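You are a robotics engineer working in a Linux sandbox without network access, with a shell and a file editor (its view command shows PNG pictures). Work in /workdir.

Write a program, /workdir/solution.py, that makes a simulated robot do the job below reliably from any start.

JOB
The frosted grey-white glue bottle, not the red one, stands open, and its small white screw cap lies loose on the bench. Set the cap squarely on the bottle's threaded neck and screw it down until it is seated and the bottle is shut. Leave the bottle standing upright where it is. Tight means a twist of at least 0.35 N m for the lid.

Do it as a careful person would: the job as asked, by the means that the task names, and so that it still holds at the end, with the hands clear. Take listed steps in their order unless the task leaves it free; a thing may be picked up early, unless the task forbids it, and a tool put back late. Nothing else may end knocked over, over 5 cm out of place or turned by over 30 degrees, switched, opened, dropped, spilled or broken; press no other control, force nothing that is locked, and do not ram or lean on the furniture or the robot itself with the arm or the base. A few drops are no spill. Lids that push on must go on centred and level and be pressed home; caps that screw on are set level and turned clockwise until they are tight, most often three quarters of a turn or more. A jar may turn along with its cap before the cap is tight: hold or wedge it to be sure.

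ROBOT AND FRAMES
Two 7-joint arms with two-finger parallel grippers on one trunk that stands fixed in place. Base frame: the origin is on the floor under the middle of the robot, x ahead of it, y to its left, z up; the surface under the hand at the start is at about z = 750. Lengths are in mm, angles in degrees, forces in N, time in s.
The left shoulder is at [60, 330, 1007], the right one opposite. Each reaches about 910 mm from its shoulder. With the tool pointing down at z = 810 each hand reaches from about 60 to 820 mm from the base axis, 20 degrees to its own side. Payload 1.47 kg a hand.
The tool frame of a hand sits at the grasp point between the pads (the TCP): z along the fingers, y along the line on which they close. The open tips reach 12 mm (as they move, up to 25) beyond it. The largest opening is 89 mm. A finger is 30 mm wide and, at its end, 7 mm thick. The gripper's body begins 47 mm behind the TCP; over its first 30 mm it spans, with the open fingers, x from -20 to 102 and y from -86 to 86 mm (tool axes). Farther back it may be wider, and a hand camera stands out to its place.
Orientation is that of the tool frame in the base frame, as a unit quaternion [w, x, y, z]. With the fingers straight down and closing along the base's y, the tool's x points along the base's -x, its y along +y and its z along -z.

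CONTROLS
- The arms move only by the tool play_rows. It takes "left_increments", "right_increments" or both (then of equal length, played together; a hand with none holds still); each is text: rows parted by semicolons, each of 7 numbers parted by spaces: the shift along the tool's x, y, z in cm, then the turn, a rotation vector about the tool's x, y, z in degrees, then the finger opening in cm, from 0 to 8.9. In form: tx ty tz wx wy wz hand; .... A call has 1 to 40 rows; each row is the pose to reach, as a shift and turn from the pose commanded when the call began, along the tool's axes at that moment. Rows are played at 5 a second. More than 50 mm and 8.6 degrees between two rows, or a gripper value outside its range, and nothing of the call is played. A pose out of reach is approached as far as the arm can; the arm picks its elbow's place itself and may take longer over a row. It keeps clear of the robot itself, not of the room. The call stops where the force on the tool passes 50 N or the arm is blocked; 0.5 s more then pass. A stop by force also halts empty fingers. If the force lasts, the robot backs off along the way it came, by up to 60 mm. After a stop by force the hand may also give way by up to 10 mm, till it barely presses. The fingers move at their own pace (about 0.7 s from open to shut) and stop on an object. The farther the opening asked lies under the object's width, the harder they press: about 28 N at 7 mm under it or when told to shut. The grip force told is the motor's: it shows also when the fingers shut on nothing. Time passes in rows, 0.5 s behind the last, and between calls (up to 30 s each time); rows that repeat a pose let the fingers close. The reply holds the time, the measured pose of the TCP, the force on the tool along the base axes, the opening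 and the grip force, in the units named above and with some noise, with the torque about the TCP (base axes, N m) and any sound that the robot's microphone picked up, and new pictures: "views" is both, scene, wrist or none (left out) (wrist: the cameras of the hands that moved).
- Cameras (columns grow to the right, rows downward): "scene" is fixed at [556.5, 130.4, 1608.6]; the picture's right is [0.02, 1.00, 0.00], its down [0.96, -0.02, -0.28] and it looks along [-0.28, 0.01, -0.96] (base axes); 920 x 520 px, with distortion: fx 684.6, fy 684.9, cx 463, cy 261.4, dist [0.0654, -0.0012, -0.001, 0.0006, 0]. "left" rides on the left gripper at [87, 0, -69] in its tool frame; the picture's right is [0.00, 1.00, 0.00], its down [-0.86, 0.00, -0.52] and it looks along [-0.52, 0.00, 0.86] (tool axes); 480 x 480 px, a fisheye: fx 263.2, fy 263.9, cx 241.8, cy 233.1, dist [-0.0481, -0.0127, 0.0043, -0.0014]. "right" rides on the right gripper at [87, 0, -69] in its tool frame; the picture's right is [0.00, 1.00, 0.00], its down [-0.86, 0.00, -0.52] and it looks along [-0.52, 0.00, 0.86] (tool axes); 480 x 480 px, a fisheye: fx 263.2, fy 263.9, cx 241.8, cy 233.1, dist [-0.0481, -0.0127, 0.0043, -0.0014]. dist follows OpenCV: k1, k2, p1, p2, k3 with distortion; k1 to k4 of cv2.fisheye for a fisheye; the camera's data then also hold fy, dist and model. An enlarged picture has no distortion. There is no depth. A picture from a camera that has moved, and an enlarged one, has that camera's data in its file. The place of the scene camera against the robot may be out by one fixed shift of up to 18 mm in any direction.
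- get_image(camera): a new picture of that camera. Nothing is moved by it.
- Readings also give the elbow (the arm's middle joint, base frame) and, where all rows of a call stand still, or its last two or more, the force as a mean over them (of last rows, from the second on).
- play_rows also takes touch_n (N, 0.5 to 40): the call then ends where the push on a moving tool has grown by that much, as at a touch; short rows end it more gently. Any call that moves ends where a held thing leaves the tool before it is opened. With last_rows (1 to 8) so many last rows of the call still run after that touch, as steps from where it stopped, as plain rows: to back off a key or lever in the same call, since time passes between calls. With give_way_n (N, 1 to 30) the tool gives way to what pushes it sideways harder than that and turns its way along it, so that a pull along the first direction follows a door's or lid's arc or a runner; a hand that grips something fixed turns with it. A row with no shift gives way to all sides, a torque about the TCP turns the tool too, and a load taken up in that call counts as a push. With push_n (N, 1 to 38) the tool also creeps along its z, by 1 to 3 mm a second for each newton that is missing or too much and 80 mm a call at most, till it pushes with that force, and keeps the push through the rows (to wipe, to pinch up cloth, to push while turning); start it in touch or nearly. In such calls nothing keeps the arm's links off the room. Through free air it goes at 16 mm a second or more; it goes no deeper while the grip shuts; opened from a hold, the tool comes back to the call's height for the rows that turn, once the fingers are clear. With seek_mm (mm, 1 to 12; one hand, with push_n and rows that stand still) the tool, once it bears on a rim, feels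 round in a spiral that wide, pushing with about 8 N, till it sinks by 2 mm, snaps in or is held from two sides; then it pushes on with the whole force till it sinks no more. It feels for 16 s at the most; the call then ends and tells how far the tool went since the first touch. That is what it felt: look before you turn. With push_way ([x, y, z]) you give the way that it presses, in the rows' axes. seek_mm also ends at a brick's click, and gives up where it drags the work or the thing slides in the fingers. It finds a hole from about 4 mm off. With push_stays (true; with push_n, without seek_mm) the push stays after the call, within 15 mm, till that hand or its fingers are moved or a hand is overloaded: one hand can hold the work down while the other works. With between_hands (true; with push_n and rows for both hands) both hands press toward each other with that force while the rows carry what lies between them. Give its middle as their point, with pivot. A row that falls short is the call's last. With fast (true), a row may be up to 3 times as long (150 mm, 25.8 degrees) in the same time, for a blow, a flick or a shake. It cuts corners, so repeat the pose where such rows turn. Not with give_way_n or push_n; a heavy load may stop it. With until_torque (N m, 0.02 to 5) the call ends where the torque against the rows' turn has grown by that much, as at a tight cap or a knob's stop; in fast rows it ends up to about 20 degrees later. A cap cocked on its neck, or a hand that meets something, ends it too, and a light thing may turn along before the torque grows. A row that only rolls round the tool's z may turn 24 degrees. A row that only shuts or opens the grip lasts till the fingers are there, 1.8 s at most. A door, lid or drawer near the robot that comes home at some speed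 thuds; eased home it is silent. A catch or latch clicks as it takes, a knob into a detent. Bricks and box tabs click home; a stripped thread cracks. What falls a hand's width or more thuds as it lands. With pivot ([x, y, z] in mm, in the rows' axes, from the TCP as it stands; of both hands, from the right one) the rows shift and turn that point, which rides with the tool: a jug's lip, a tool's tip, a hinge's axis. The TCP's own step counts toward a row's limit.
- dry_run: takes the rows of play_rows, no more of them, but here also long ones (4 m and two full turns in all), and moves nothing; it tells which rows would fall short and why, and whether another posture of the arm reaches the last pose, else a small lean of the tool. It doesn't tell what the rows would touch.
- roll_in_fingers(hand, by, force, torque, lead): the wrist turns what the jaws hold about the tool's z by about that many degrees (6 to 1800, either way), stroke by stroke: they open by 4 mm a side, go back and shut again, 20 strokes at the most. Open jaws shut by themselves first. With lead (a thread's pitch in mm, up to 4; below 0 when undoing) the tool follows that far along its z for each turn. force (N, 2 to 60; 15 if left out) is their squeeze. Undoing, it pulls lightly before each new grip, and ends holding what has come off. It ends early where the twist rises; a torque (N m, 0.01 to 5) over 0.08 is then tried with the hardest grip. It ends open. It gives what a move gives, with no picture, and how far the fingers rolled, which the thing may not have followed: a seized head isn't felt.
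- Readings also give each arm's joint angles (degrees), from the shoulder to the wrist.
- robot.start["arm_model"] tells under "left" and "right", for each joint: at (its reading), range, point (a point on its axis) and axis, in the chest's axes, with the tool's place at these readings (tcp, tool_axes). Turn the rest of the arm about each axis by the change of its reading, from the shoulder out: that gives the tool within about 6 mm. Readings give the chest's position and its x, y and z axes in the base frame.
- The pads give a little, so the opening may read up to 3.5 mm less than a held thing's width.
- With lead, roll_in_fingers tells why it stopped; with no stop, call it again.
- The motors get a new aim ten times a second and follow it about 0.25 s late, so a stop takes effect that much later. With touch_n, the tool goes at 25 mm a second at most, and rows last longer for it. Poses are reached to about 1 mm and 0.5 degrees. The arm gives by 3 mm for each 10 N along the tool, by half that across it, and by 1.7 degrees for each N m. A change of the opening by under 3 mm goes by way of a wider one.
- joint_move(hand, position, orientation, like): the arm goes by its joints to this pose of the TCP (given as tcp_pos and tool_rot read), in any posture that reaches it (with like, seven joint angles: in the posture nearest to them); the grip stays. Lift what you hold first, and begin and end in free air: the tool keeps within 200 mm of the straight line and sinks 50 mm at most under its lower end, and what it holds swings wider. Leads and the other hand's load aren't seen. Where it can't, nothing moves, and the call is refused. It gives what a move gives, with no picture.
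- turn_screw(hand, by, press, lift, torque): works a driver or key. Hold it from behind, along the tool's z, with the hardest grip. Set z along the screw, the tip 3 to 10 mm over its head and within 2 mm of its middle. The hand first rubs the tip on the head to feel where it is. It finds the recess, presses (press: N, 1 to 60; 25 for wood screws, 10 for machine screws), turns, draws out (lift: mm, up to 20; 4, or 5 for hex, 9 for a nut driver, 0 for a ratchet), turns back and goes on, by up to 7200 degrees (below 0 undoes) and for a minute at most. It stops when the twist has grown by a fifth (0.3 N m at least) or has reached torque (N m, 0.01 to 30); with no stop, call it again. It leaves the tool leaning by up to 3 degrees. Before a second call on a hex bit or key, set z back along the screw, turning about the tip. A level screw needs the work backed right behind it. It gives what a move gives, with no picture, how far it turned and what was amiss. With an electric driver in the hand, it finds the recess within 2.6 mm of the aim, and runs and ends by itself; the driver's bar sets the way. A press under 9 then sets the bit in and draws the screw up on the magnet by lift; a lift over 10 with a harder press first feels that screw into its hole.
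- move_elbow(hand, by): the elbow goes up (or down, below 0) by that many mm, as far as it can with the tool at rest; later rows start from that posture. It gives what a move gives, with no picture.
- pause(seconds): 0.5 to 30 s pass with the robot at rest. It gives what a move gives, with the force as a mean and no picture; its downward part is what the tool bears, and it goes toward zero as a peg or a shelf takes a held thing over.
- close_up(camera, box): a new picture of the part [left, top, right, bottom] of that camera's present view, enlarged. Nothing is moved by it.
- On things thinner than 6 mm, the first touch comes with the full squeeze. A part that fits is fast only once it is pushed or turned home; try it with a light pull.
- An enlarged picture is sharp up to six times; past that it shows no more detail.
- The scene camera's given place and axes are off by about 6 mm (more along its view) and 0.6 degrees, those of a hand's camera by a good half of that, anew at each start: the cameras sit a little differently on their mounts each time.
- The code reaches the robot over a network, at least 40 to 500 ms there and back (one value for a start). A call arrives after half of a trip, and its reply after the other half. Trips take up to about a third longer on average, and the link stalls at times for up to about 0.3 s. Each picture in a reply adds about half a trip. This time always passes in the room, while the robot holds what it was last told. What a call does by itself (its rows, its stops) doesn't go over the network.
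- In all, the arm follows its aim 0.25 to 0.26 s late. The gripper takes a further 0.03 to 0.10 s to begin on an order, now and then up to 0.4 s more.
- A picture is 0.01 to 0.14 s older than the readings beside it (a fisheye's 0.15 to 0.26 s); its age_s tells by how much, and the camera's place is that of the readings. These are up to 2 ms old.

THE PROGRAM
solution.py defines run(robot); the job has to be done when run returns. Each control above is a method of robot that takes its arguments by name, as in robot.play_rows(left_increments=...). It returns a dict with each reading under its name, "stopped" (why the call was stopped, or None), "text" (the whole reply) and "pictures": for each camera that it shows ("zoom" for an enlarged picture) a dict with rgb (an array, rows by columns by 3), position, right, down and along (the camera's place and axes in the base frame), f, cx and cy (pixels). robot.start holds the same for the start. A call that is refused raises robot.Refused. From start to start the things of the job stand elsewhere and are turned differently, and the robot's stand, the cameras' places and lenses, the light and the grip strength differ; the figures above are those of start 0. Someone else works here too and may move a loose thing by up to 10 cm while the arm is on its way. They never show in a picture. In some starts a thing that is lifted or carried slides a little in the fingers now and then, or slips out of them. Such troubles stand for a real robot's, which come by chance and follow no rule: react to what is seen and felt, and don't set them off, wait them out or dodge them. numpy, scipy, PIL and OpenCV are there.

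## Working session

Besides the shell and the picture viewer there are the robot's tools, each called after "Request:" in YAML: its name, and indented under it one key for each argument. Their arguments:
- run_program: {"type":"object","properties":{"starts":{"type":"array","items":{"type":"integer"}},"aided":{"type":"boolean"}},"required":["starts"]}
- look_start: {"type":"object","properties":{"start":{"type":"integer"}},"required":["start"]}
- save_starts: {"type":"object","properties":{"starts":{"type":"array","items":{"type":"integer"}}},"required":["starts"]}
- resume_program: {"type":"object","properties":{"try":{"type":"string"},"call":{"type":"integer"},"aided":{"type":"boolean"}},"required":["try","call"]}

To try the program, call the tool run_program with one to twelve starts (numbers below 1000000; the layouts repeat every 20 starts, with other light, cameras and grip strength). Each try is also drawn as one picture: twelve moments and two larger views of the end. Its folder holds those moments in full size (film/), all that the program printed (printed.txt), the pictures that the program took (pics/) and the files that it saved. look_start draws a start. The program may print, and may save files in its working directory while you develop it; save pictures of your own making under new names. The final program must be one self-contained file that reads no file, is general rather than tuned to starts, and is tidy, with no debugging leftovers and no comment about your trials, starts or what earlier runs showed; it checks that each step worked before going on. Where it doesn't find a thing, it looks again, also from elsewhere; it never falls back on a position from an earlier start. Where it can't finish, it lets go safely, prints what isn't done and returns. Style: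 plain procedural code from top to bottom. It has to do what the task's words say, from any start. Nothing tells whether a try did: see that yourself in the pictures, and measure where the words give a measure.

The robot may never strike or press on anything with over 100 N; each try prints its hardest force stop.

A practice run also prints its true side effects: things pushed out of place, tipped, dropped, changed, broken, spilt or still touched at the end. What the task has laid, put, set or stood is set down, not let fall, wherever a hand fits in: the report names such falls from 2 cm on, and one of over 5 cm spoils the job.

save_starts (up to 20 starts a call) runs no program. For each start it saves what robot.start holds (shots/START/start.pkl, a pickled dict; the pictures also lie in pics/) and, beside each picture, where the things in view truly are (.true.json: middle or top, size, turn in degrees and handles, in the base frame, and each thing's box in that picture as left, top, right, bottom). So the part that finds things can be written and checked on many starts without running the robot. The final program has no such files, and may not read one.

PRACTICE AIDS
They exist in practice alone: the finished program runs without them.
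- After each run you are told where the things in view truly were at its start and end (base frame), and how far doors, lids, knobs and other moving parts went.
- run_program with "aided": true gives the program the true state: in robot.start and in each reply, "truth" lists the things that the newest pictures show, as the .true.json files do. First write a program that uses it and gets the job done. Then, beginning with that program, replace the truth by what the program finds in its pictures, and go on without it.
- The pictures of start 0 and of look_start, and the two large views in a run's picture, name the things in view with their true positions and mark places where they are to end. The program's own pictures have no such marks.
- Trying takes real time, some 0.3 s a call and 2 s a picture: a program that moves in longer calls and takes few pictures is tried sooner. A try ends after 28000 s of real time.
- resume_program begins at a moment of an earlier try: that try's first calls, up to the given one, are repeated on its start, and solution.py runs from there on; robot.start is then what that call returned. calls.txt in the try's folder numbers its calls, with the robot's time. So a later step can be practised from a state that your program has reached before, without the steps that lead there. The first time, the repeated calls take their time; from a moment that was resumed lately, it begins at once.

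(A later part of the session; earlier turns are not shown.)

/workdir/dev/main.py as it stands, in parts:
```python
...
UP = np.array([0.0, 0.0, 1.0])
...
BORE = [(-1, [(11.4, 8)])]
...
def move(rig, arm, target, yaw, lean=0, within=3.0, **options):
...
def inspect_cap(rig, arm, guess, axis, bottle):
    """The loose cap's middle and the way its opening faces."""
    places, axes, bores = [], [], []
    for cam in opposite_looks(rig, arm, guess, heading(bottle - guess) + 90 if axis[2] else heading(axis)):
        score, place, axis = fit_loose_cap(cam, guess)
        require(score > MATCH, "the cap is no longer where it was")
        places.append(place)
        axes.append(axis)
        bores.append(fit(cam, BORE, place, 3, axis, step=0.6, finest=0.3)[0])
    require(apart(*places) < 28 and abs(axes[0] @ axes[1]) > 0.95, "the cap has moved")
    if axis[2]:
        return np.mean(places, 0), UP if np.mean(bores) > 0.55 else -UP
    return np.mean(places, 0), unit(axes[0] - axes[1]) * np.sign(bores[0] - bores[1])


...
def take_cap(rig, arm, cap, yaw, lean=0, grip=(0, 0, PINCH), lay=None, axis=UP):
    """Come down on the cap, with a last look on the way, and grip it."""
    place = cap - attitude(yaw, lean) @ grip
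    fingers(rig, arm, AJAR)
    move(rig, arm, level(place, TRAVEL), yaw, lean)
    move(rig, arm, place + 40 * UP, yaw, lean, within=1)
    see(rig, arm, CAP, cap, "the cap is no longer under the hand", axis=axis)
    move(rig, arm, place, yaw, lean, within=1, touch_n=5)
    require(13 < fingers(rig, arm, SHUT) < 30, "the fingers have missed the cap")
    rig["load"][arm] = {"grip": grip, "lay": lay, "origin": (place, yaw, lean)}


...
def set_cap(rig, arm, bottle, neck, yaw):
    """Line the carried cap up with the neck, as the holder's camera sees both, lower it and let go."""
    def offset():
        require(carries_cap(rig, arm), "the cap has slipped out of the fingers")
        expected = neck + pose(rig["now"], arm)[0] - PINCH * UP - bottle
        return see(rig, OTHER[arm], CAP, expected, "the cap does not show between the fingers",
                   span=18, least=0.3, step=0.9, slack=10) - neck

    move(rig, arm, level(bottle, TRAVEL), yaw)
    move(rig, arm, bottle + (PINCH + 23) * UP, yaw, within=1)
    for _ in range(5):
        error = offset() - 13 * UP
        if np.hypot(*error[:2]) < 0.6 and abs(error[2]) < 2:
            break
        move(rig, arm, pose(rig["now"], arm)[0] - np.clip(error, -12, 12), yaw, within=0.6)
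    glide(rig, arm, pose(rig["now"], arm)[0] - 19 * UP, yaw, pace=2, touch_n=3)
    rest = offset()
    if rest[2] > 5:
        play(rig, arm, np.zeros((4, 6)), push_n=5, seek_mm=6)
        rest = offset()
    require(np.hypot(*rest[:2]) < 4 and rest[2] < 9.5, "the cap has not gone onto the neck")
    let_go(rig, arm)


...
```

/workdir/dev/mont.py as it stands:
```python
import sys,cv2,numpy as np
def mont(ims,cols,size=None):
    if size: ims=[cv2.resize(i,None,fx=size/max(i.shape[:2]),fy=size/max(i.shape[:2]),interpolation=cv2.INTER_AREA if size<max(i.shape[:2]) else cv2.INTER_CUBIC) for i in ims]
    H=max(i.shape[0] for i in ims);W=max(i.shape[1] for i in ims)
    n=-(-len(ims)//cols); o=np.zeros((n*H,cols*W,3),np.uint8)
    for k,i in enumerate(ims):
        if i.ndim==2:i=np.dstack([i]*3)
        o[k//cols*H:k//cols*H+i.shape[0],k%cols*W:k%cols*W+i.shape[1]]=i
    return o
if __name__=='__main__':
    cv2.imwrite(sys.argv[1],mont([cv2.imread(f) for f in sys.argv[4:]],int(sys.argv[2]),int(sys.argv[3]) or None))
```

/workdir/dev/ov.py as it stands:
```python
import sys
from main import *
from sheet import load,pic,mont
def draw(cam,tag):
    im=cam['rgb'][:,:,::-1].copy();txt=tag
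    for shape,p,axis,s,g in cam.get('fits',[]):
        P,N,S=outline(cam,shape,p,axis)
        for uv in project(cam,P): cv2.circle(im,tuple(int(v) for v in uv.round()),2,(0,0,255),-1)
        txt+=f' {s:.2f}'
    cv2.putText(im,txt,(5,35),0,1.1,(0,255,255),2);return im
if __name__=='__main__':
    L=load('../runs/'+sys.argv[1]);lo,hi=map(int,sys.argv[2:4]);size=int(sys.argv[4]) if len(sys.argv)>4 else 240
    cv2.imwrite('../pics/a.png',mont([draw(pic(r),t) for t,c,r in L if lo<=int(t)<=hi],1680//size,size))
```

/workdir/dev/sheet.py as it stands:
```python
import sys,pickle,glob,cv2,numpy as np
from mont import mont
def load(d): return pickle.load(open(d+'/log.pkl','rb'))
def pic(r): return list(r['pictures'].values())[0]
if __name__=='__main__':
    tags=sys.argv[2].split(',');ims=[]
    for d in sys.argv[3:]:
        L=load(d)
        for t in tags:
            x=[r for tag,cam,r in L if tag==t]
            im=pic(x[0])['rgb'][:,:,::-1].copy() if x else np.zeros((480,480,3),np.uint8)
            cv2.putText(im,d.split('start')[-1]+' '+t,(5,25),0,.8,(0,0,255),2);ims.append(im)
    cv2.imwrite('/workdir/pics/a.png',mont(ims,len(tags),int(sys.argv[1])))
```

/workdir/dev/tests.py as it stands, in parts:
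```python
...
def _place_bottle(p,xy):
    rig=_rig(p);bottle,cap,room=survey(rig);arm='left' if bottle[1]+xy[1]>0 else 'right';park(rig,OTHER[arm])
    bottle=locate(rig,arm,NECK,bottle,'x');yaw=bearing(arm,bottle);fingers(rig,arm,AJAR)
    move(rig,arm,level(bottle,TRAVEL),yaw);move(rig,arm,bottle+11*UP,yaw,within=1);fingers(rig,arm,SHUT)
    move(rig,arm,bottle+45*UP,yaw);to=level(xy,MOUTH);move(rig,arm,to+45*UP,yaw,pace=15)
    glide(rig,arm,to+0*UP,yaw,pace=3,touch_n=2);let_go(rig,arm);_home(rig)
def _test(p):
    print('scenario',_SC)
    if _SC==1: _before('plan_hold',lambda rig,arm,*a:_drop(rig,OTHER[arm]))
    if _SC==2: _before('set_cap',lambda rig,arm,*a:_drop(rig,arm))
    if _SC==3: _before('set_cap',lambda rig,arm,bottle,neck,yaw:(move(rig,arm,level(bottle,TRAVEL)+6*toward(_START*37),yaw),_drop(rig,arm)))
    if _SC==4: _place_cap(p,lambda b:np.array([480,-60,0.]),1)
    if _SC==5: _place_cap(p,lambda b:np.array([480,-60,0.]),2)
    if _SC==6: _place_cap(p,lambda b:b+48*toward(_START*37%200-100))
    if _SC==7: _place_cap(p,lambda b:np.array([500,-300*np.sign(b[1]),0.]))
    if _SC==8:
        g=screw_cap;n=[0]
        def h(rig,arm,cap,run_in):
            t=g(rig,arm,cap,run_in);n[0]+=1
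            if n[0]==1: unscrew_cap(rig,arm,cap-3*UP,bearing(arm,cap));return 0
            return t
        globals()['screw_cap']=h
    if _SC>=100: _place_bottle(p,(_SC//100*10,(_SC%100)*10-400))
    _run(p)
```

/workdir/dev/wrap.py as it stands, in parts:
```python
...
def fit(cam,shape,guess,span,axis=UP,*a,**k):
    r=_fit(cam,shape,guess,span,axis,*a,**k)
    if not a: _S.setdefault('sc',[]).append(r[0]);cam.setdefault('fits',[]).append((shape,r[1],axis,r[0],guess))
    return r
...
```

Request:
run_program:
  starts: [1002,2005,3000,4008,8011]
  aided: true

```text
start 1002: the program ran to its end; ended at 283 s after 113 calls; force stops 0; side effects: none; picture: runs/014_start1002/film.png
truly, at the start (base frame, mm): glue bottle middle [412.0, 184.0, 811.0], turned -135.0 degrees; lid middle [470.0, -70.0, 758.0], turned 90.0 degrees; frosted plastic cup middle [659.0, 383.0, 793.0], turned 90.0 degrees; masking tape middle [595.0, 520.0, 762.0], turned 90.0 degrees; bag of spare wheels middle [642.0, 282.0, 754.0]; lid middle [700.0, 150.0, 878.0], turned 46.0 degrees; domed cream lid middle [716.0, 291.0, 779.0], turned 90.0 degrees; hand cream pot middle [716.0, 291.0, 759.0], turned 90.0 degrees; hair tie middle [717.0, 294.0, 752.0]; taped flap dish middle [748.0, 393.0, 756.0], turned 90.0 degrees; glue remover bottle middle [700.0, 150.0, 816.0], turned 46.0 degrees; reject bin middle [645.0, 670.0, 813.0], turned 90.0 degrees; glue-stained reject hull middle [743.0, -34.0, 767.0], turned 152.0 degrees; tank hull middle [760.0, 4.0, 759.0], turned 151.0 degrees
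truly, at the end (base frame, mm): glue bottle middle [412.0, 184.0, 811.0], turned -135.0 degrees; lid middle [412.0, 184.0, 869.0], turned 144.0 degrees; lid middle [700.0, 150.0, 878.0], turned 46.0 degrees; bag of spare wheels middle [642.0, 282.0, 754.0]; glue remover bottle middle [700.0, 150.0, 816.0], turned 46.0 degrees; frosted plastic cup middle [659.0, 383.0, 793.0], turned 90.0 degrees; domed cream lid middle [716.0, 291.0, 779.0], turned 90.0 degrees; hand cream pot middle [716.0, 291.0, 759.0], turned 90.0 degrees; hair tie middle [717.0, 294.0, 752.0]; glue-stained reject hull middle [743.0, -34.0, 767.0], turned 152.0 degrees; tank hull middle [760.0, 4.0, 759.0], turned 151.0 degrees; rolled tape stub middle [765.0, 295.0, 754.0], turned 93.0 degrees; masking tape middle [595.0, 520.0, 762.0], turned 90.0 degrees; mud flap middle [738.0, 379.0, 754.0], turned -171.0 degrees; mud flap middle [737.0, 380.0, 752.0], turned 122.0 degrees; mud flap middle [746.0, 371.0, 752.0], turned -138.0 degrees
truly, parts that move: dial turns from 0 (shut) to 355 (open) degrees: 0 at the start, 0 to 0 on the way, 0 at the end; drying fan vanes turns from 0 (shut) to 180 (open) degrees: 0 at the start, 0 to 0 on the way, 0 at the end
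scenario 1
Starting over: the cap has fallen
seek 0 ['0.56']

start 2005: the program ran to its end; ended at 519 s after 199 calls; force stops 0; side effects: none; picture: runs/014_start2005/film.png
truly, at the start (base frame, mm): glue bottle middle [412.0, 113.0, 811.0], turned 72.0 degrees; lid middle [470.0, -70.0, 758.0], turned 90.0 degrees; lid middle [700.0, 150.0, 878.0], turned 46.0 degrees; glue-stained reject hull middle [743.0, -34.0, 767.0], turned 152.0 degrees; glue remover bottle middle [700.0, 150.0, 816.0], turned 46.0 degrees; tank hull middle [760.0, 5.0, 759.0], turned 151.0 degrees; bag of spare wheels middle [642.0, 282.0, 754.0]; frosted plastic cup middle [659.0, 383.0, 793.0], turned 90.0 degrees; domed cream lid middle [716.0, 291.0, 779.0], turned 90.0 degrees
truly, at the end (base frame, mm): glue bottle middle [413.0, 113.0, 811.0], turned 71.0 degrees; lid middle [413.0, 113.0, 869.0], turned 121.0 degrees; lid middle [700.0, 150.0, 878.0], turned 46.0 degrees; glue remover bottle middle [700.0, 150.0, 816.0], turned 46.0 degrees; bag of spare wheels middle [642.0, 282.0, 754.0]; glue-stained reject hull middle [743.0, -34.0, 767.0], turned 152.0 degrees; domed cream lid middle [716.0, 291.0, 779.0], turned 90.0 degrees; tank hull middle [760.0, 5.0, 759.0], turned 151.0 degrees; hand cream pot middle [716.0, 291.0, 759.0], turned 90.0 degrees; frosted plastic cup middle [659.0, 383.0, 793.0], turned 90.0 degrees; hair tie middle [717.0, 294.0, 752.0]; rolled tape stub middle [765.0, 296.0, 754.0], turned 93.0 degrees
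truly, parts that move: dial turns from 0 (shut) to 355 (open) degrees: 0 at the start, 0 to 0 on the way, 0 at the end; drying fan vanes turns from 0 (shut) to 180 (open) degrees: 0 at the start, 0 to 0 on the way, 0 at the end
scenario 2
Trying again: the cap has slipped out of the fingers
Starting over: the cap has fallen
seek 1 ['0.53']

start 3000: the program ran to its end; ended at 497 s after 202 calls; force stops 0; side effects: none; picture: runs/014_start3000/film.png
truly, at the start (base frame, mm): glue bottle middle [493.0, 156.0, 811.0], turned -90.0 degrees; lid middle [470.0, -20.0, 758.0], turned 90.0 degrees; lid middle [700.0, 200.0, 878.0], turned 46.0 degrees; glue remover bottle middle [700.0, 200.0, 816.0], turned 46.0 degrees; bag of spare wheels middle [642.0, 332.0, 754.0]; frosted plastic cup middle [659.0, 433.0, 793.0], turned 90.0 degrees; glue-stained reject hull middle [743.0, 16.0, 767.0], turned 152.0 degrees; domed cream lid middle [716.0, 341.0, 779.0], turned 90.0 degrees
truly, at the end (base frame, mm): glue bottle middle [494.0, 156.0, 811.0], turned -90.0 degrees; lid middle [494.0, 156.0, 869.0], turned 8.0 degrees; lid middle [700.0, 200.0, 878.0], turned 46.0 degrees; glue remover bottle middle [700.0, 200.0, 816.0], turned 46.0 degrees; bag of spare wheels middle [642.0, 332.0, 754.0]; glue-stained reject hull middle [743.0, 16.0, 767.0], turned 152.0 degrees; domed cream lid middle [716.0, 341.0, 779.0], turned 90.0 degrees; tank hull middle [760.0, 54.0, 759.0], turned 151.0 degrees; hand cream pot middle [716.0, 341.0, 759.0], turned 90.0 degrees; hair tie middle [717.0, 344.0, 752.0]; frosted plastic cup middle [659.0, 433.0, 793.0], turned 90.0 degrees; taped toothpick middle [801.0, 238.0, 752.0], turned -173.0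 degrees; wheel dish middle [793.0, 329.0, 757.0], turned 90.0 degrees; hatch cover middle [718.0, 431.0, 752.0], turned 90.0 degrees; mud flap middle [738.0, 429.0, 754.0], turned -171.0 degrees; mud flap middle [746.0, 421.0, 752.0], turned -138.0 degrees
truly, parts that move: dial turns from 0 (shut) to 355 (open) degrees: 0 at the start, 0 to 0 on the way, 0 at the end; drying fan vanes turns from 0 (shut) to 180 (open) degrees: 0 at the start, 0 to 0 on the way, 0 at the end; drying fan speed dial turns from 0 (shut) to 120 (open) degrees: 0 at the start, 0 to 0 on the way, 0 at the end
scenario 3
Trying again: the cap has slipped out of the fingers
Starting over: the cap has fallen
seek 0 ['0.54']

start 4008: the program ran to its end; ended at 309 s after 134 calls; force stops 0; side effects: none; picture: runs/014_start4008/film.png
truly, at the start (base frame, mm): glue bottle middle [475.0, 172.0, 811.0], turned -53.0 degrees; lid middle [470.0, -70.0, 758.0], turned 90.0 degrees; lid middle [700.0, 150.0, 878.0], turned 46.0 degrees
truly, at the end (base frame, mm): glue bottle middle [475.0, 172.0, 811.0], turned -54.0 degrees; lid middle [475.0, 172.0, 869.0], turned -58.0 degrees; lid middle [700.0, 150.0, 878.0], turned 46.0 degrees; glue remover bottle middle [700.0, 150.0, 816.0], turned 46.0 degrees; bag of spare wheels middle [642.0, 282.0, 754.0]; domed cream lid middle [716.0, 291.0, 779.0], turned 90.0 degrees; frosted plastic cup middle [659.0, 383.0, 793.0], turned 90.0 degrees; hand cream pot middle [716.0, 291.0, 759.0], turned 90.0 degrees; hair tie middle [717.0, 294.0, 752.0]; glue-stained reject hull middle [743.0, -34.0, 767.0], turned 152.0 degrees; tank hull middle [760.0, 5.0, 759.0], turned 151.0 degrees; mud flap middle [738.0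, 379.0, 754.0], turned -171.0 degrees; wheel dish middle [793.0, 280.0, 757.0], turned 90.0 degrees; mud flap middle [737.0, 380.0, 752.0], turned 122.0 degrees; mud flap middle [746.0, 371.0, 752.0], turned -138.0 degrees; mud flap middle [747.0, 372.0, 754.0], turned 10.0 degrees
truly, parts that move: dial turns from 0 (shut) to 355 (open) degrees: 0 at the start, 0 to 0 on the way, 0 at the end
scenario 4
seek 0 ['0.53']

start 8011: the program ran to its end; ended at 271 s after 114 calls; force stops 0; side effects: none; picture: runs/014_start8011/film.png
truly, at the start (base frame, mm): glue bottle middle [336.0, 202.0, 811.0], turned -46.0 degrees; lid middle [420.0, -20.0, 758.0], turned 90.0 degrees; frosted plastic cup middle [609.0, 433.0, 793.0], turned 90.0 degrees; lid middle [650.0, 200.0, 878.0], turned 46.0 degrees; bag of spare wheels middle [592.0, 332.0, 754.0]; domed cream lid middle [666.0, 341.0, 779.0], turned 90.0 degrees; hand cream pot middle [666.0, 341.0, 759.0], turned 90.0 degrees; glue remover bottle middle [650.0, 200.0, 816.0], turned 46.0 degrees; masking tape middle [545.0, 570.0, 762.0], turned 90.0 degrees; hair tie middle [667.0, 344.0, 752.0]; mud flap middle [688.0, 429.0, 754.0], turned -171.0 degrees; mud flap middle [697.0, 421.0, 754.0], turned 10.0 degrees; mud flap middle [690.0, 447.0, 752.0], turned 16.0 degrees; glue-stained reject hull middle [693.0, 16.0, 767.0], turned 152.0 degrees; mud flap middle [697.0, 438.0, 754.0], turned 121.0 degrees; taped flap dish middle [698.0, 443.0, 756.0], turned 90.0 degrees
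truly, at the end (base frame, mm): glue bottle middle [337.0, 202.0, 811.0], turned -47.0 degrees; lid middle [337.0, 202.0, 869.0], turned -92.0 degrees; lid middle [650.0, 200.0, 878.0], turned 46.0 degrees; glue remover bottle middle [650.0, 200.0, 816.0], turned 46.0 degrees; bag of spare wheels middle [592.0, 332.0, 754.0]; glue-stained reject hull middle [693.0, 16.0, 767.0], turned 152.0 degrees; frosted plastic cup middle [609.0, 433.0, 793.0], turned 90.0 degrees; tank hull middle [710.0, 54.0, 759.0], turned 151.0 degrees; domed cream lid middle [666.0, 341.0, 779.0], turned 90.0 degrees; hand cream pot middle [666.0, 341.0, 759.0], turned 90.0 degrees; hair tie middle [667.0, 344.0, 752.0]; hatch cover middle [668.0, 431.0, 752.0], turned 90.0 degrees
truly, parts that move: dial turns from 0 (shut) to 355 (open) degrees: 0 at the start, 0 to 0 on the way, 0 at the end; drying fan vanes turns from 0 (shut) to 180 (open) degrees: 0 at the start, 0 to 0 on the way, 0 at the end; drying fan speed dial turns from 0 (shut) to 120 (open) degrees: 0 at the start, 0 to 0 on the way, 0 at the end
scenario 8
seek 0 ['0.57', '0.58']
```

```bash
cd /workdir; cat > dev/tr.sh <<'E'
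#!/bin/bash
# short trace
for d in "$@"; do echo "## $d"; grep -E "===|!!|find_cap|find_bottle|inspect_cap|plan_pick|plan_lay|screw_cap|unscrew|-> stopped|seek" /workdir/runs/$d/trace.txt | grep -v " roll " | sed -E 's/stopped in row [0-9]+ \((left|right) hand\): //; s/ (left|right) \[[^>]*->/ \1 ->/; s/find_cap +\[[^>]*->/find_cap ->/; s/ Tz.*//; s/the force on the tool changed by as mu[a-z]*/touch/; s/true g\[[^]]*\]\/0/true/' | cut -c1-170; done
E
chmod +x dev/tr.sh; dev/tr.sh 014_start2005 014_start3000 014_start4008; grep -A12 "screw_cap" runs/014_start8011/trace.txt | head -24 | cut -c1-170
```

```text
## 014_start2005
8 #5 find_bottle  -> [406.3, 114.0, 873.0] sc(0.81) true l[470, -70, 758]/0
8 #6 find_cap -> ([465.7, -70.3, 758.0],[0.0, 0.0, 1.0]) sc(0.79) true l[470, -70, 758]/0
57 #16 inspect_cap  left -> ([469.9, -69.5, 758.0],[-0.0, -0.0, -1.0]) sc(0.79,0.15,0.77,0.12) true l[470, -70, 758]/0
57 #16 plan_pick  left -> (-44.26,0,(0,0,18.50),None) 
=== dropped
132 #56 find_bottle  -> [406.3, 114.0, 873.0] sc(0.56,0.79) true l[422, 249, 758]/180
132 #57 find_cap -> ([416.2, 249.0, 758.0],[0.0, 0.0, 1.0]) sc(0.85) true l[422, 249, 758]/180
181 #67 inspect_cap  left -> ([421.7, 248.9, 758.0],[0.0, 0.0, 1.0]) sc(0.78,0.98,0.83,0.99) true l[422, 249, 758]/180
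181 #67 plan_pick  left -> (-12.63,-36,(4,0,24.50),58) 
202 #77 plan_lay  left -> ([394.6, -86.2, 773.6],21.11,58) 
215 #81 glide  left -> touch [396.4, -86.4, 776.1] F[-0.4, 0.1, 0.7]
228 #89 find_bottle  -> [406.6, 114.4, 873.0] sc(0.80) true l[413, -79, 764]/90
228 #90 find_cap -> ([409.2, -78.7, 764.0],[0.9, 0.4, 0.0]) sc(0.38) true l[413, -79, 764]/90
279 #100 inspect_cap  left -> ([412.8, -78.7, 764.0],[-0.9, -0.4, -0.0]) sc(0.37,0.62,0.36,0.52) true l[413, -79, 764]/90
279 #100 plan_pick  left -> (21.00,-30,(0,0,20),50) 
302 #111 plan_lay  left -> ([401.7, -81.6, 776.9],21.25,50) 
314 #115 glide  left -> touch [402.6, -81.9, 777.7] F[-0.4, 0.5, 0.4]
327 #123 find_bottle  -> [406.6, 114.4, 873.0] sc(0.80) true l[416, -78, 758]/0
327 #124 find_cap -> ([412.0, -78.3, 758.0],[0.0, 0.0, 1.0]) sc(0.78) true l[416, -78, 758]/0
376 #134 inspect_cap  left -> ([415.9, -77.4, 758.0],[-0.0, -0.0, -1.0]) sc(0.79,0.15,0.76,0.12) true l[416, -78, 758]/0
376 #134 plan_pick  left -> (-48.86,0,(0,0,18.50),None) 
439 #168 glide  left -> touch [413.1, 113.0, 899.4] F[-0.1, 0.8, -0.4]
458 seek None [[-1.8, 2.5, 0.0]]
511 #194 screw_cap  left -> 0.53 
## 014_start3000
8 #5 find_bottle  -> [494.0, 154.2, 873.0] sc(0.80) true l[470, -20, 758]/0
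8 #6 find_cap -> ([473.3, -18.3, 758.0],[0.0, 0.0, 1.0]) sc(0.76) true l[470, -20, 758]/0
56 #16 inspect_cap  left -> ([469.9, -19.9, 758.0],[-0.0, -0.0, -1.0]) sc(0.75,0.16,0.77,0.13) true l[470, -20, 758]/0
56 #16 plan_pick  left -> (-40.49,0,(0,0,18.50),None) 
=== dropped
128 #56 find_bottle  -> [494.0, 154.5, 873.0] sc(0.56,0.80) true l[445, 209, 758]/180
128 #57 find_cap -> ([445.7, 207.8, 758.0],[0.0, 0.0, 1.0]) sc(0.86) true l[445, 209, 758]/180
173 #67 inspect_cap  left -> ([444.7, 209.1, 758.0],[0.0, 0.0, 1.0]) sc(0.77,0.98,0.82,0.99) true l[445, 209, 758]/180
173 #67 plan_pick  left -> (132.55,-36,(4,0,24.50),58) 
194 #76 plan_lay  left -> ([464.0, -45.2, 773.6],29.35,58) 
206 #79 glide  left -> touch [463.7, -46.5, 775.8] F[0.1, 0.6, 0.0]
219 #87 find_bottle  -> [494.0, 154.5, 873.0] sc(0.81) true l[480, -33, 764]/90
219 #88 find_cap -> ([483.1, -30.8, 764.0],[-0.9, -0.5, -0.0]) sc(0.40) true l[480, -33, 764]/90
270 #98 inspect_cap  left -> ([479.6, -33.1, 764.0],[-0.9, -0.5, -0.0]) sc(0.35,0.69,0.36,0.52) true l[480, -33, 764]/90
270 #98 plan_pick  left -> (30.00,-30,(0,0,20),50) 
288 #107 plan_lay  left -> ([470.6, -41.5, 776.9],29.35,50) 
299 #110 glide  left -> touch [470.6, -41.7, 777.6] F[0.6, -0.6, 1.7]
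311 #118 find_bottle  -> [494.0, 154.5, 873.0] sc(0.81) true l[479, -36, 758]/0
311 #119 find_cap -> ([482.5, -33.5, 758.0],[0.0, 0.0, 1.0]) sc(0.78) true l[479, -36, 758]/0
361 #129 inspect_cap  left -> ([479.5, -36.4, 758.0],[-0.0, -0.0, -1.0]) sc(0.76,0.15,0.76,0.13) true l[479, -36, 758]/0
361 #129 plan_pick  left -> (-41.14,0,(0,0,18.50),None) 
436 #172 glide  left -> touch [493.7, 155.9, 889.1] F[0.0, -0.6, -0.3]
488 #197 screw_cap  left -> 0.54 
## 014_start4008
8 #5 find_bottle  -> [476.4, 167.8, 873.0] sc(0.70) true l[470, -70, 758]/0
8 #6 find_cap -> ([475.7, -71.1, 758.0],[0.0, 0.0, 1.0]) sc(0.80) true l[470, -70, 758]/0
28 #11 inspect_cap  right -> ([470.0, -69.5, 758.0],[-0.0, -0.0, -1.0]) sc(0.77,0.08,0.77,0.14) true l[470, -70, 758]/0
=== opening [-0. -0. -1.]
60 #23 glide  right -> touch [485.3, -82.6, 775.9] F[1.1, -0.9, 0.1]
=== prelude over
78 #35 find_bottle  -> [476.7, 167.8, 873.0] sc(0.71) true l[483, -58, 764]/90
78 #36 find_cap -> ([488.9, -59.7, 764.0],[0.2, -1.0, -0.0]) sc(0.47) true l[483, -58, 764]/90
119 #45 inspect_cap  left -> ([482.4, -58.3, 764.0],[-0.2, 1.0, 0.0]) sc(0.40,0.48,0.35,0.77) true l[483, -58, 764]/90
119 #45 plan_pick  left -> (-79.50,-30,(0,0,20),50) 
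140 #53 plan_lay  left -> ([460.7, -29.6, 776.9],29.63,50) 
152 #56 glide  left -> touch [460.9, -29.5, 777.5] F[-0.3, 0.0, 0.3]
164 #64 find_bottle  -> [476.7, 168.5, 873.0] sc(0.72) true l[465, -24, 758]/0
164 #65 find_cap -> ([470.9, -26.1, 758.0],[0.0, 0.0, 1.0]) sc(0.78) true l[465, -24, 758]/0
209 #75 inspect_cap  left -> ([464.6, -24.0, 758.0],[-0.0, -0.0, -1.0]) sc(0.77,0.13,0.80,0.07) true l[465, -24, 758]/0
209 #75 plan_pick  left -> (-41.18,0,(0,0,18.50),None) 
257 #105 glide  left -> touch [475.2, 172.8, 890.3] F[1.4, -0.8, 0.4]
302 #129 screw_cap  left -> 0.53 
164 #77 screw_cap  left [336.0, 203.2, 871.3] True -> 0.57 
165 #78 fingers  left 46 -> 45.80 [335.1, 202.7, 950.4] F[-0.4, -1.0, -0.2] Tz-0.01,-0.01 ff0.0 q[32, -32, -7, 149, -3, 63, -96]
173 #82 see  left [336.0, 203.2, 868.3] -> [343.2, 199.9, 871.2] sc(0.66) true g[336, 203, 811]/0 l[336, 203, 869]/0
176 #83 glide  left [336.0, 203.2, 886.8] -24.68 0 -> None [336.4, 203.2, 887.7] F[0.7, 0.2, -1.1] Tz0.0,-0.01 ff0.0 q[11, -27, 13, 156, 7, 51, -6]
177 #84 fingers  left 0 -> 27.70 [336.4, 202.9, 887.9] F[-2.2, -1.0, 0.2] Tz0.02,0.02 ff27.6 q[11, -27, 13, 156, 7, 51, -6]
208 #86 fingers  left 46 -> 45.50 [336.1, 202.4, 896.6] F[0.1, 0.0, 0.3] Tz-0.02,0.03 ff0.1 q[-26, -42, 49, 153, 34, 62, 150]
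210 #87 unscrew_cap  left [336.0, 203.2, 868.3] -24.68 -> None 
232 #93 locate  left [335.8, 202.4, 871.5] -> [335.9, 202.7, 871.5] sc(0.25,0.63,0.58,0.69) true g[336, 203, 812]/0 l[336, 203, 872]/0
234 #94 fingers  left 46 -> 45.50 [336.2, 202.8, 950.3] F[0.2, 0.0, -0.6] Tz0.01,-0.03 ff0.0 q[-6, -36, 27, 148, 17, 66, 74]
241 #98 see  left [335.9, 202.7, 871.5] -> [329.6, 207.6, 874.3] sc(0.61) true g[336, 203, 812]/0 l[336, 203, 872]/0
244 #99 glide  left [335.9, 202.7, 890.0] 141.09 0 -> None [335.7, 202.1, 890.1] F[-0.3, 0.0, -0.8] Tz-0.01,0.0 ff0.0 q[-22, -39, 46, 154, 32, 58, 139]
245 #100 fingers  left 0 -> 27.20 [335.9, 202.3, 890.2] F[-0.4, 0.0, 0.0] Tz0.02,-0.01 ff27.9 q[-22, -39, 46, 154, 32, 58, 139]
251 #101 roll  left 220 10 -> None [336.0, 202.4, 887.7] F[-0.6, 0.0, 4.2] Tz0.02,0.0 ff28.4 q[20, -27, 4, 156, 2, 50, -56]
254 #102 roll  left 80 2.50 -> stopped in row 13 (left hand): the torque grew by the amount asked; th [336.3, 202.3, 887.3] F[-0.6, 0.0, 0.8] Tz0.02,-0.03 ff28.9 q[26, -2
255 #103 roll  left 3 3 -> None [336.4, 202.4, 887.2] F[0.0, -0.8, -0.6] Tz0.29,-0.26 ff27.8 q[26, -26, -2, 156, -1, 50, -85]
257 #104 roll  left 3 3 -> None [336.5, 202.4, 887.2] F[-1.0, -0.2, -0.3] Tz0.35,-0.33 ff28.3 q[27, -26, -2, 156, -1, 50, -88]
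258 #105 roll  left 3 3 -> None [336.5, 202.4, 887.1] F[-0.3, 0.7, -0.2] Tz0.43,-0.44 ff27.8 q[27, -26, -3, 156, -1, 50, -91]
259 #106 roll  left 3 3 -> None [336.5, 202.4, 887.1] F[0.2, -0.6, -0.3] Tz0.49,-0.49 ff27.9 q[28, -26, -3, 156, -2, 50, -94]
260 #107 roll  left 3 3 -> None [336.6, 202.4, 887.1] F[0.0, -0.1, 0.0] Tz0.59,-0.57 ff28.4 q[28, -26, -4, 156, -2, 50, -96]
--
264 #109 screw_cap  left [335.9, 202.7, 871.5] True -> 0.58 
266 #111 fingers  right 89 -> 89.00 [339.3, 197.1, 812.6] F[0.5, 0.2, -0.4] Tz-0.03,-0.04 ff0.2 q[74, 53, -40, 110, 118, 100, -146]
268 #112 glide  right [380.1, 116.9, 812.6] 116.95 82.15 -> None [381.2, 117.1, 812.8] F[-0.3, 0.0, -0.4] Tz-0.03,0.05 ff0.0 q[67, 54, -44, 112, 110, 109, -150]
```

```bash
cd /workdir/dev; grep -B8 -A6 "seek" ../runs/014_start2005/trace.txt | cut -c1-150; python3 - <<'E'
from ov import *
ims=[]
for d,lo,hi in (('014_start2005',96,100),('014_start3000',94,98),('014_start4008',41,45)):
    L=load('../runs/'+d)
    for t,c,r in L:
        if lo<=int(t)<=hi: ims.append(draw(pic(r),t))
cv2.imwrite('../pics/a.png',mont(ims,len(ims)//2,420))
E
```

```text
415 #153 see  right [411.9, 113.3, 873.0] -> [409.5, 115.2, 867.1] sc(0.62) true g[412, 113, 811]/0 l[430, 242, 932]/1
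419 #156 see  right [411.9, 113.3, 873.0] -> [409.5, 114.3, 867.6] sc(0.70) true g[412, 113, 811]/0 l[430, 242, 932]/1
425 #159 fingers  right 0 -> 54.60 [414.3, 107.8, 812.1] F[-0.1, 0.0, -0.3] Tz0.0,-0.02 ff28.3 q[69, 53, -46, 117, 119, 106, -147]
425 #160 see  right [411.9, 113.3, 873.0] -> [410.2, 113.9, 867.5] sc(0.70) true g[413, 113, 812]/0 l[430, 242, 932]/1
431 #164 see  right [410.0, 113.0, 890.5] -> [409.5, 112.2, 891.1] sc(0.61) true g[413, 113, 812]/0 l[412, 112, 896]/0
436 #167 see  right [410.8, 114.1, 879.9] -> [410.3, 113.9, 879.9] sc(0.64) true g[413, 113, 812]/0 l[413, 113, 886]/1
439 #168 glide  left [412.5, 113.5, 884.9] 286.56 -> stopped in row 7 (left hand): the force on the tool changed by as much [413.1, 113.0, 899.4] F[-0
439 #169 see  right [411.4, 113.6, 875.4] -> [410.3, 114.7, 875.1] sc(0.53) true g[413, 113, 811]/0 l[413, 113, 881]/1
458 seek None [[-1.8, 2.5, 0.0]]
458 #171 see  right [409.2, 116.7, 865.7] -> [408.7, 115.9, 866.0] sc(0.59) true g[411, 115, 812]/0 l[411, 116, 872]/0
463 #173 fingers  left 46 -> 45.60 [411.1, 115.6, 889.9] F[0.1, 0.3, -0.5] Tz0.0,0.0 ff0.1 q[29, -5, 2, 136, 0, 48, -43]
478 #179 locate  left [411.6, 113.7, 871.4] -> [412.6, 113.4, 871.4] sc(0.22,0.64,0.65,0.73) true g[413, 113, 811]/0 l[413, 113, 871]/0
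480 #180 fingers  left 46 -> 45.60 [411.2, 114.5, 949.3] F[0.2, 0.9, 0.2] Tz-0.04,-0.01 ff0.0 q[16, -10, 14, 130, 2, 59, 87]
488 #184 see  left [412.6, 113.4, 871.4] -> [414.5, 109.9, 870.3] sc(0.61) true g[413, 113, 811]/0 l[413, 113, 871]/0
491 #185 glide  left [412.6, 113.4, 889.9] 120.81 0 -> None [412.7, 113.2, 890.2] F[-0.1, 0.3, -1.1] Tz-0.01,-0.01 ff0.2 q[11, -5, 20, 135, 2, 48, 150
```

View /workdir/pics/a.png

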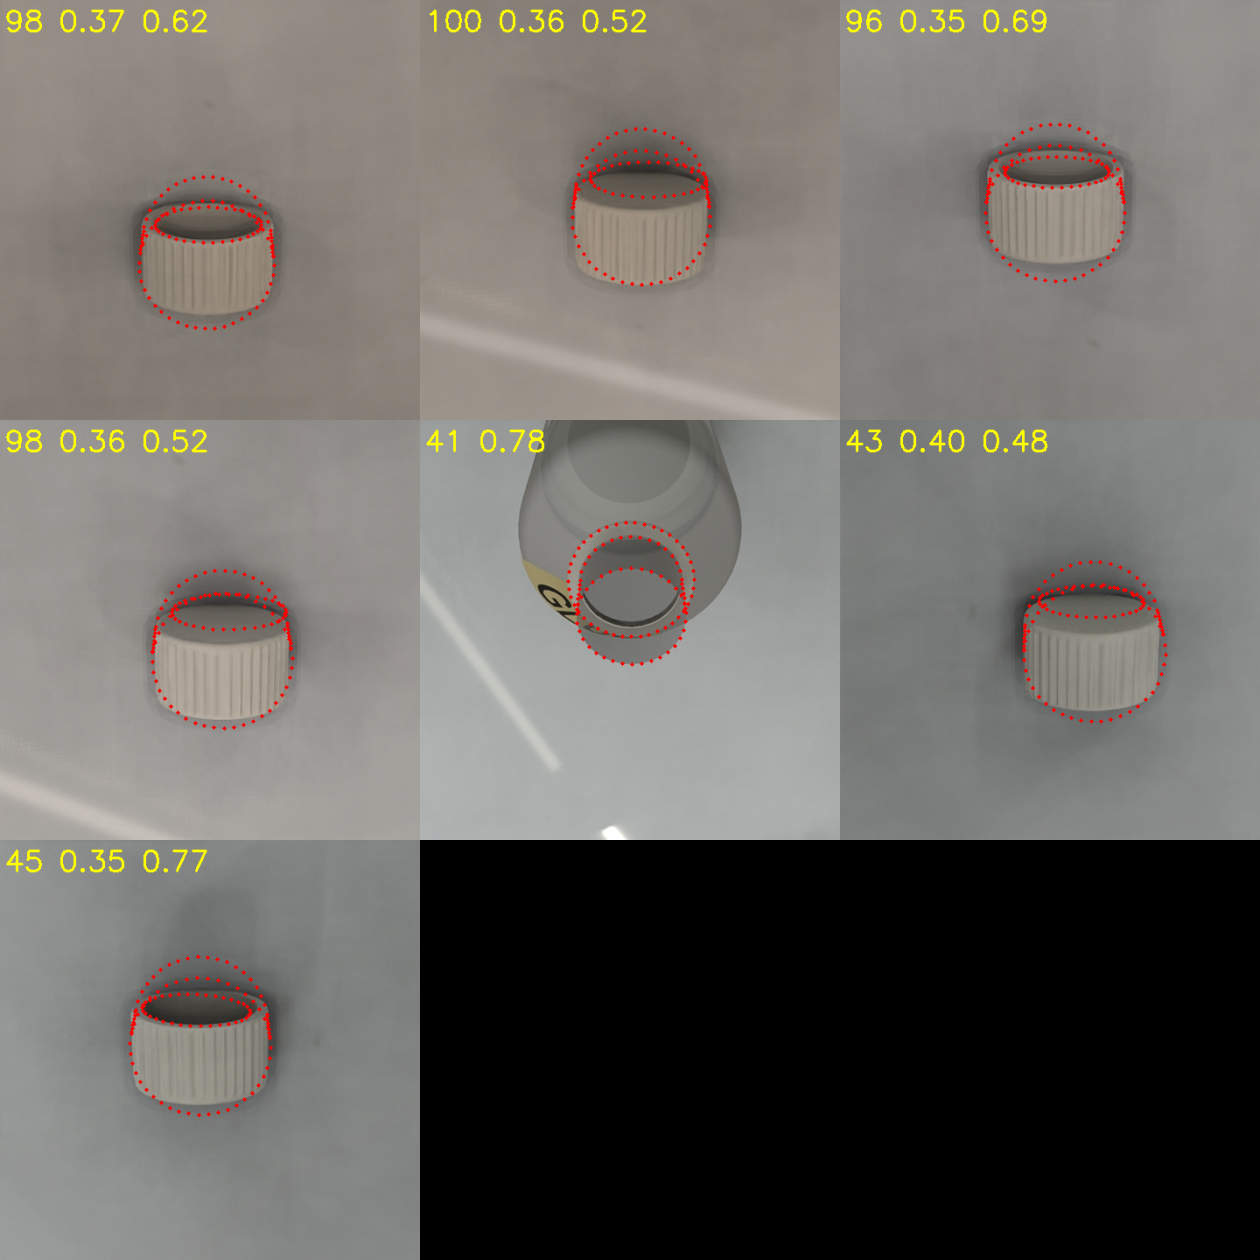

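```bash
cd /workdir/dev; python3 - <<'E'
import glob
from main import *
from sheet import load,pic
for d in sorted(glob.glob('../runs/014*')):
    out=[]
    for t,c,r in load(d):
        cam=pic(r);f=cam.get('fits',[])
        if len(f)==2 and f[1][0]==BORE:
            _,p,axis,s,g=f[1]
            out.append(f"{'side' if axis[2]==0 else 'flat'} {s:.2f}>{fit(cam,BORE,g,0.8,axis,0,0.4,0.4)[0]:.2f}/{fit(cam,BORE,g,1.2,axis,0,0.4,0.4)[0]:.2f}")
    print(d[-9:],out)
E
python3 - <<'E'
s=open('/workdir/dev/main.py').read()
def rep(a,b,n=1):
    global s
    assert s.count(a)==n,(a,s.count(a))
    s=s.replace(a,b)
rep("fit(cam, BORE, place, 3, axis, step=0.6, finest=0.3)[0]","fit(cam, BORE, place, 0.8, axis, depth=0, step=0.4, finest=0.4)[0]")
rep("seek_mm=6","seek_mm=5")
rep("move(rig, arm, place + 40 * UP, yaw, lean, within=1)","move(rig, arm, place + 40 * UP, yaw, lean, within=1, touch_n=5)")
open('/workdir/dev/main.py','w').write(s)
t=open('/workdir/dev/tests.py').read()
t=t.replace("if _SC>=100: _place_bottle(p,(_SC//100*10,(_SC%100)*10-400))","if _SC>=100: _place_bottle(p,[(270,-200),(560,-260),(600,100),(450,420),(270,330),(395,-20),(330,-280),(620,-100),(560,400),(300,400)][_SC-100])")
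open('/workdir/dev/tests.py','w').write(t)
E
cat main.py wrap.py tests.py > ../solution.py
```

```text
start1002 ['flat 0.14>0.04/0.04', 'flat 0.11>0.02/0.03', 'flat 0.13>0.06/0.07', 'flat 0.10>0.02/0.02']
start2005 ['flat 0.15>0.04/0.04', 'flat 0.12>0.03/0.04', 'flat 0.98>0.90/0.90', 'flat 0.99>0.91/0.91', 'side 0.62>0.36/0.60', 'side 0.52>0.25/0.25', 'flat 0.15>0.04/0.04', 'flat 0.12>0.03/0.03']
start3000 ['flat 0.16>0.02/0.02', 'flat 0.13>0.02/0.02', 'flat 0.98>0.76/0.76', 'flat 0.99>0.80/0.80', 'side 0.69>0.50/0.63', 'side 0.52>0.21/0.24', 'flat 0.15>0.01/0.03', 'flat 0.13>0.02/0.04']
start4008 ['flat 0.08>0.01/0.01', 'flat 0.14>0.01/0.02', 'side 0.48>0.21/0.21', 'side 0.77>0.76/0.76', 'flat 0.13>0.03/0.03', 'flat 0.07>0.02/0.02']
start8011 ['flat 0.12>0.02/0.02', 'flat 0.12>0.02/0.02']
```

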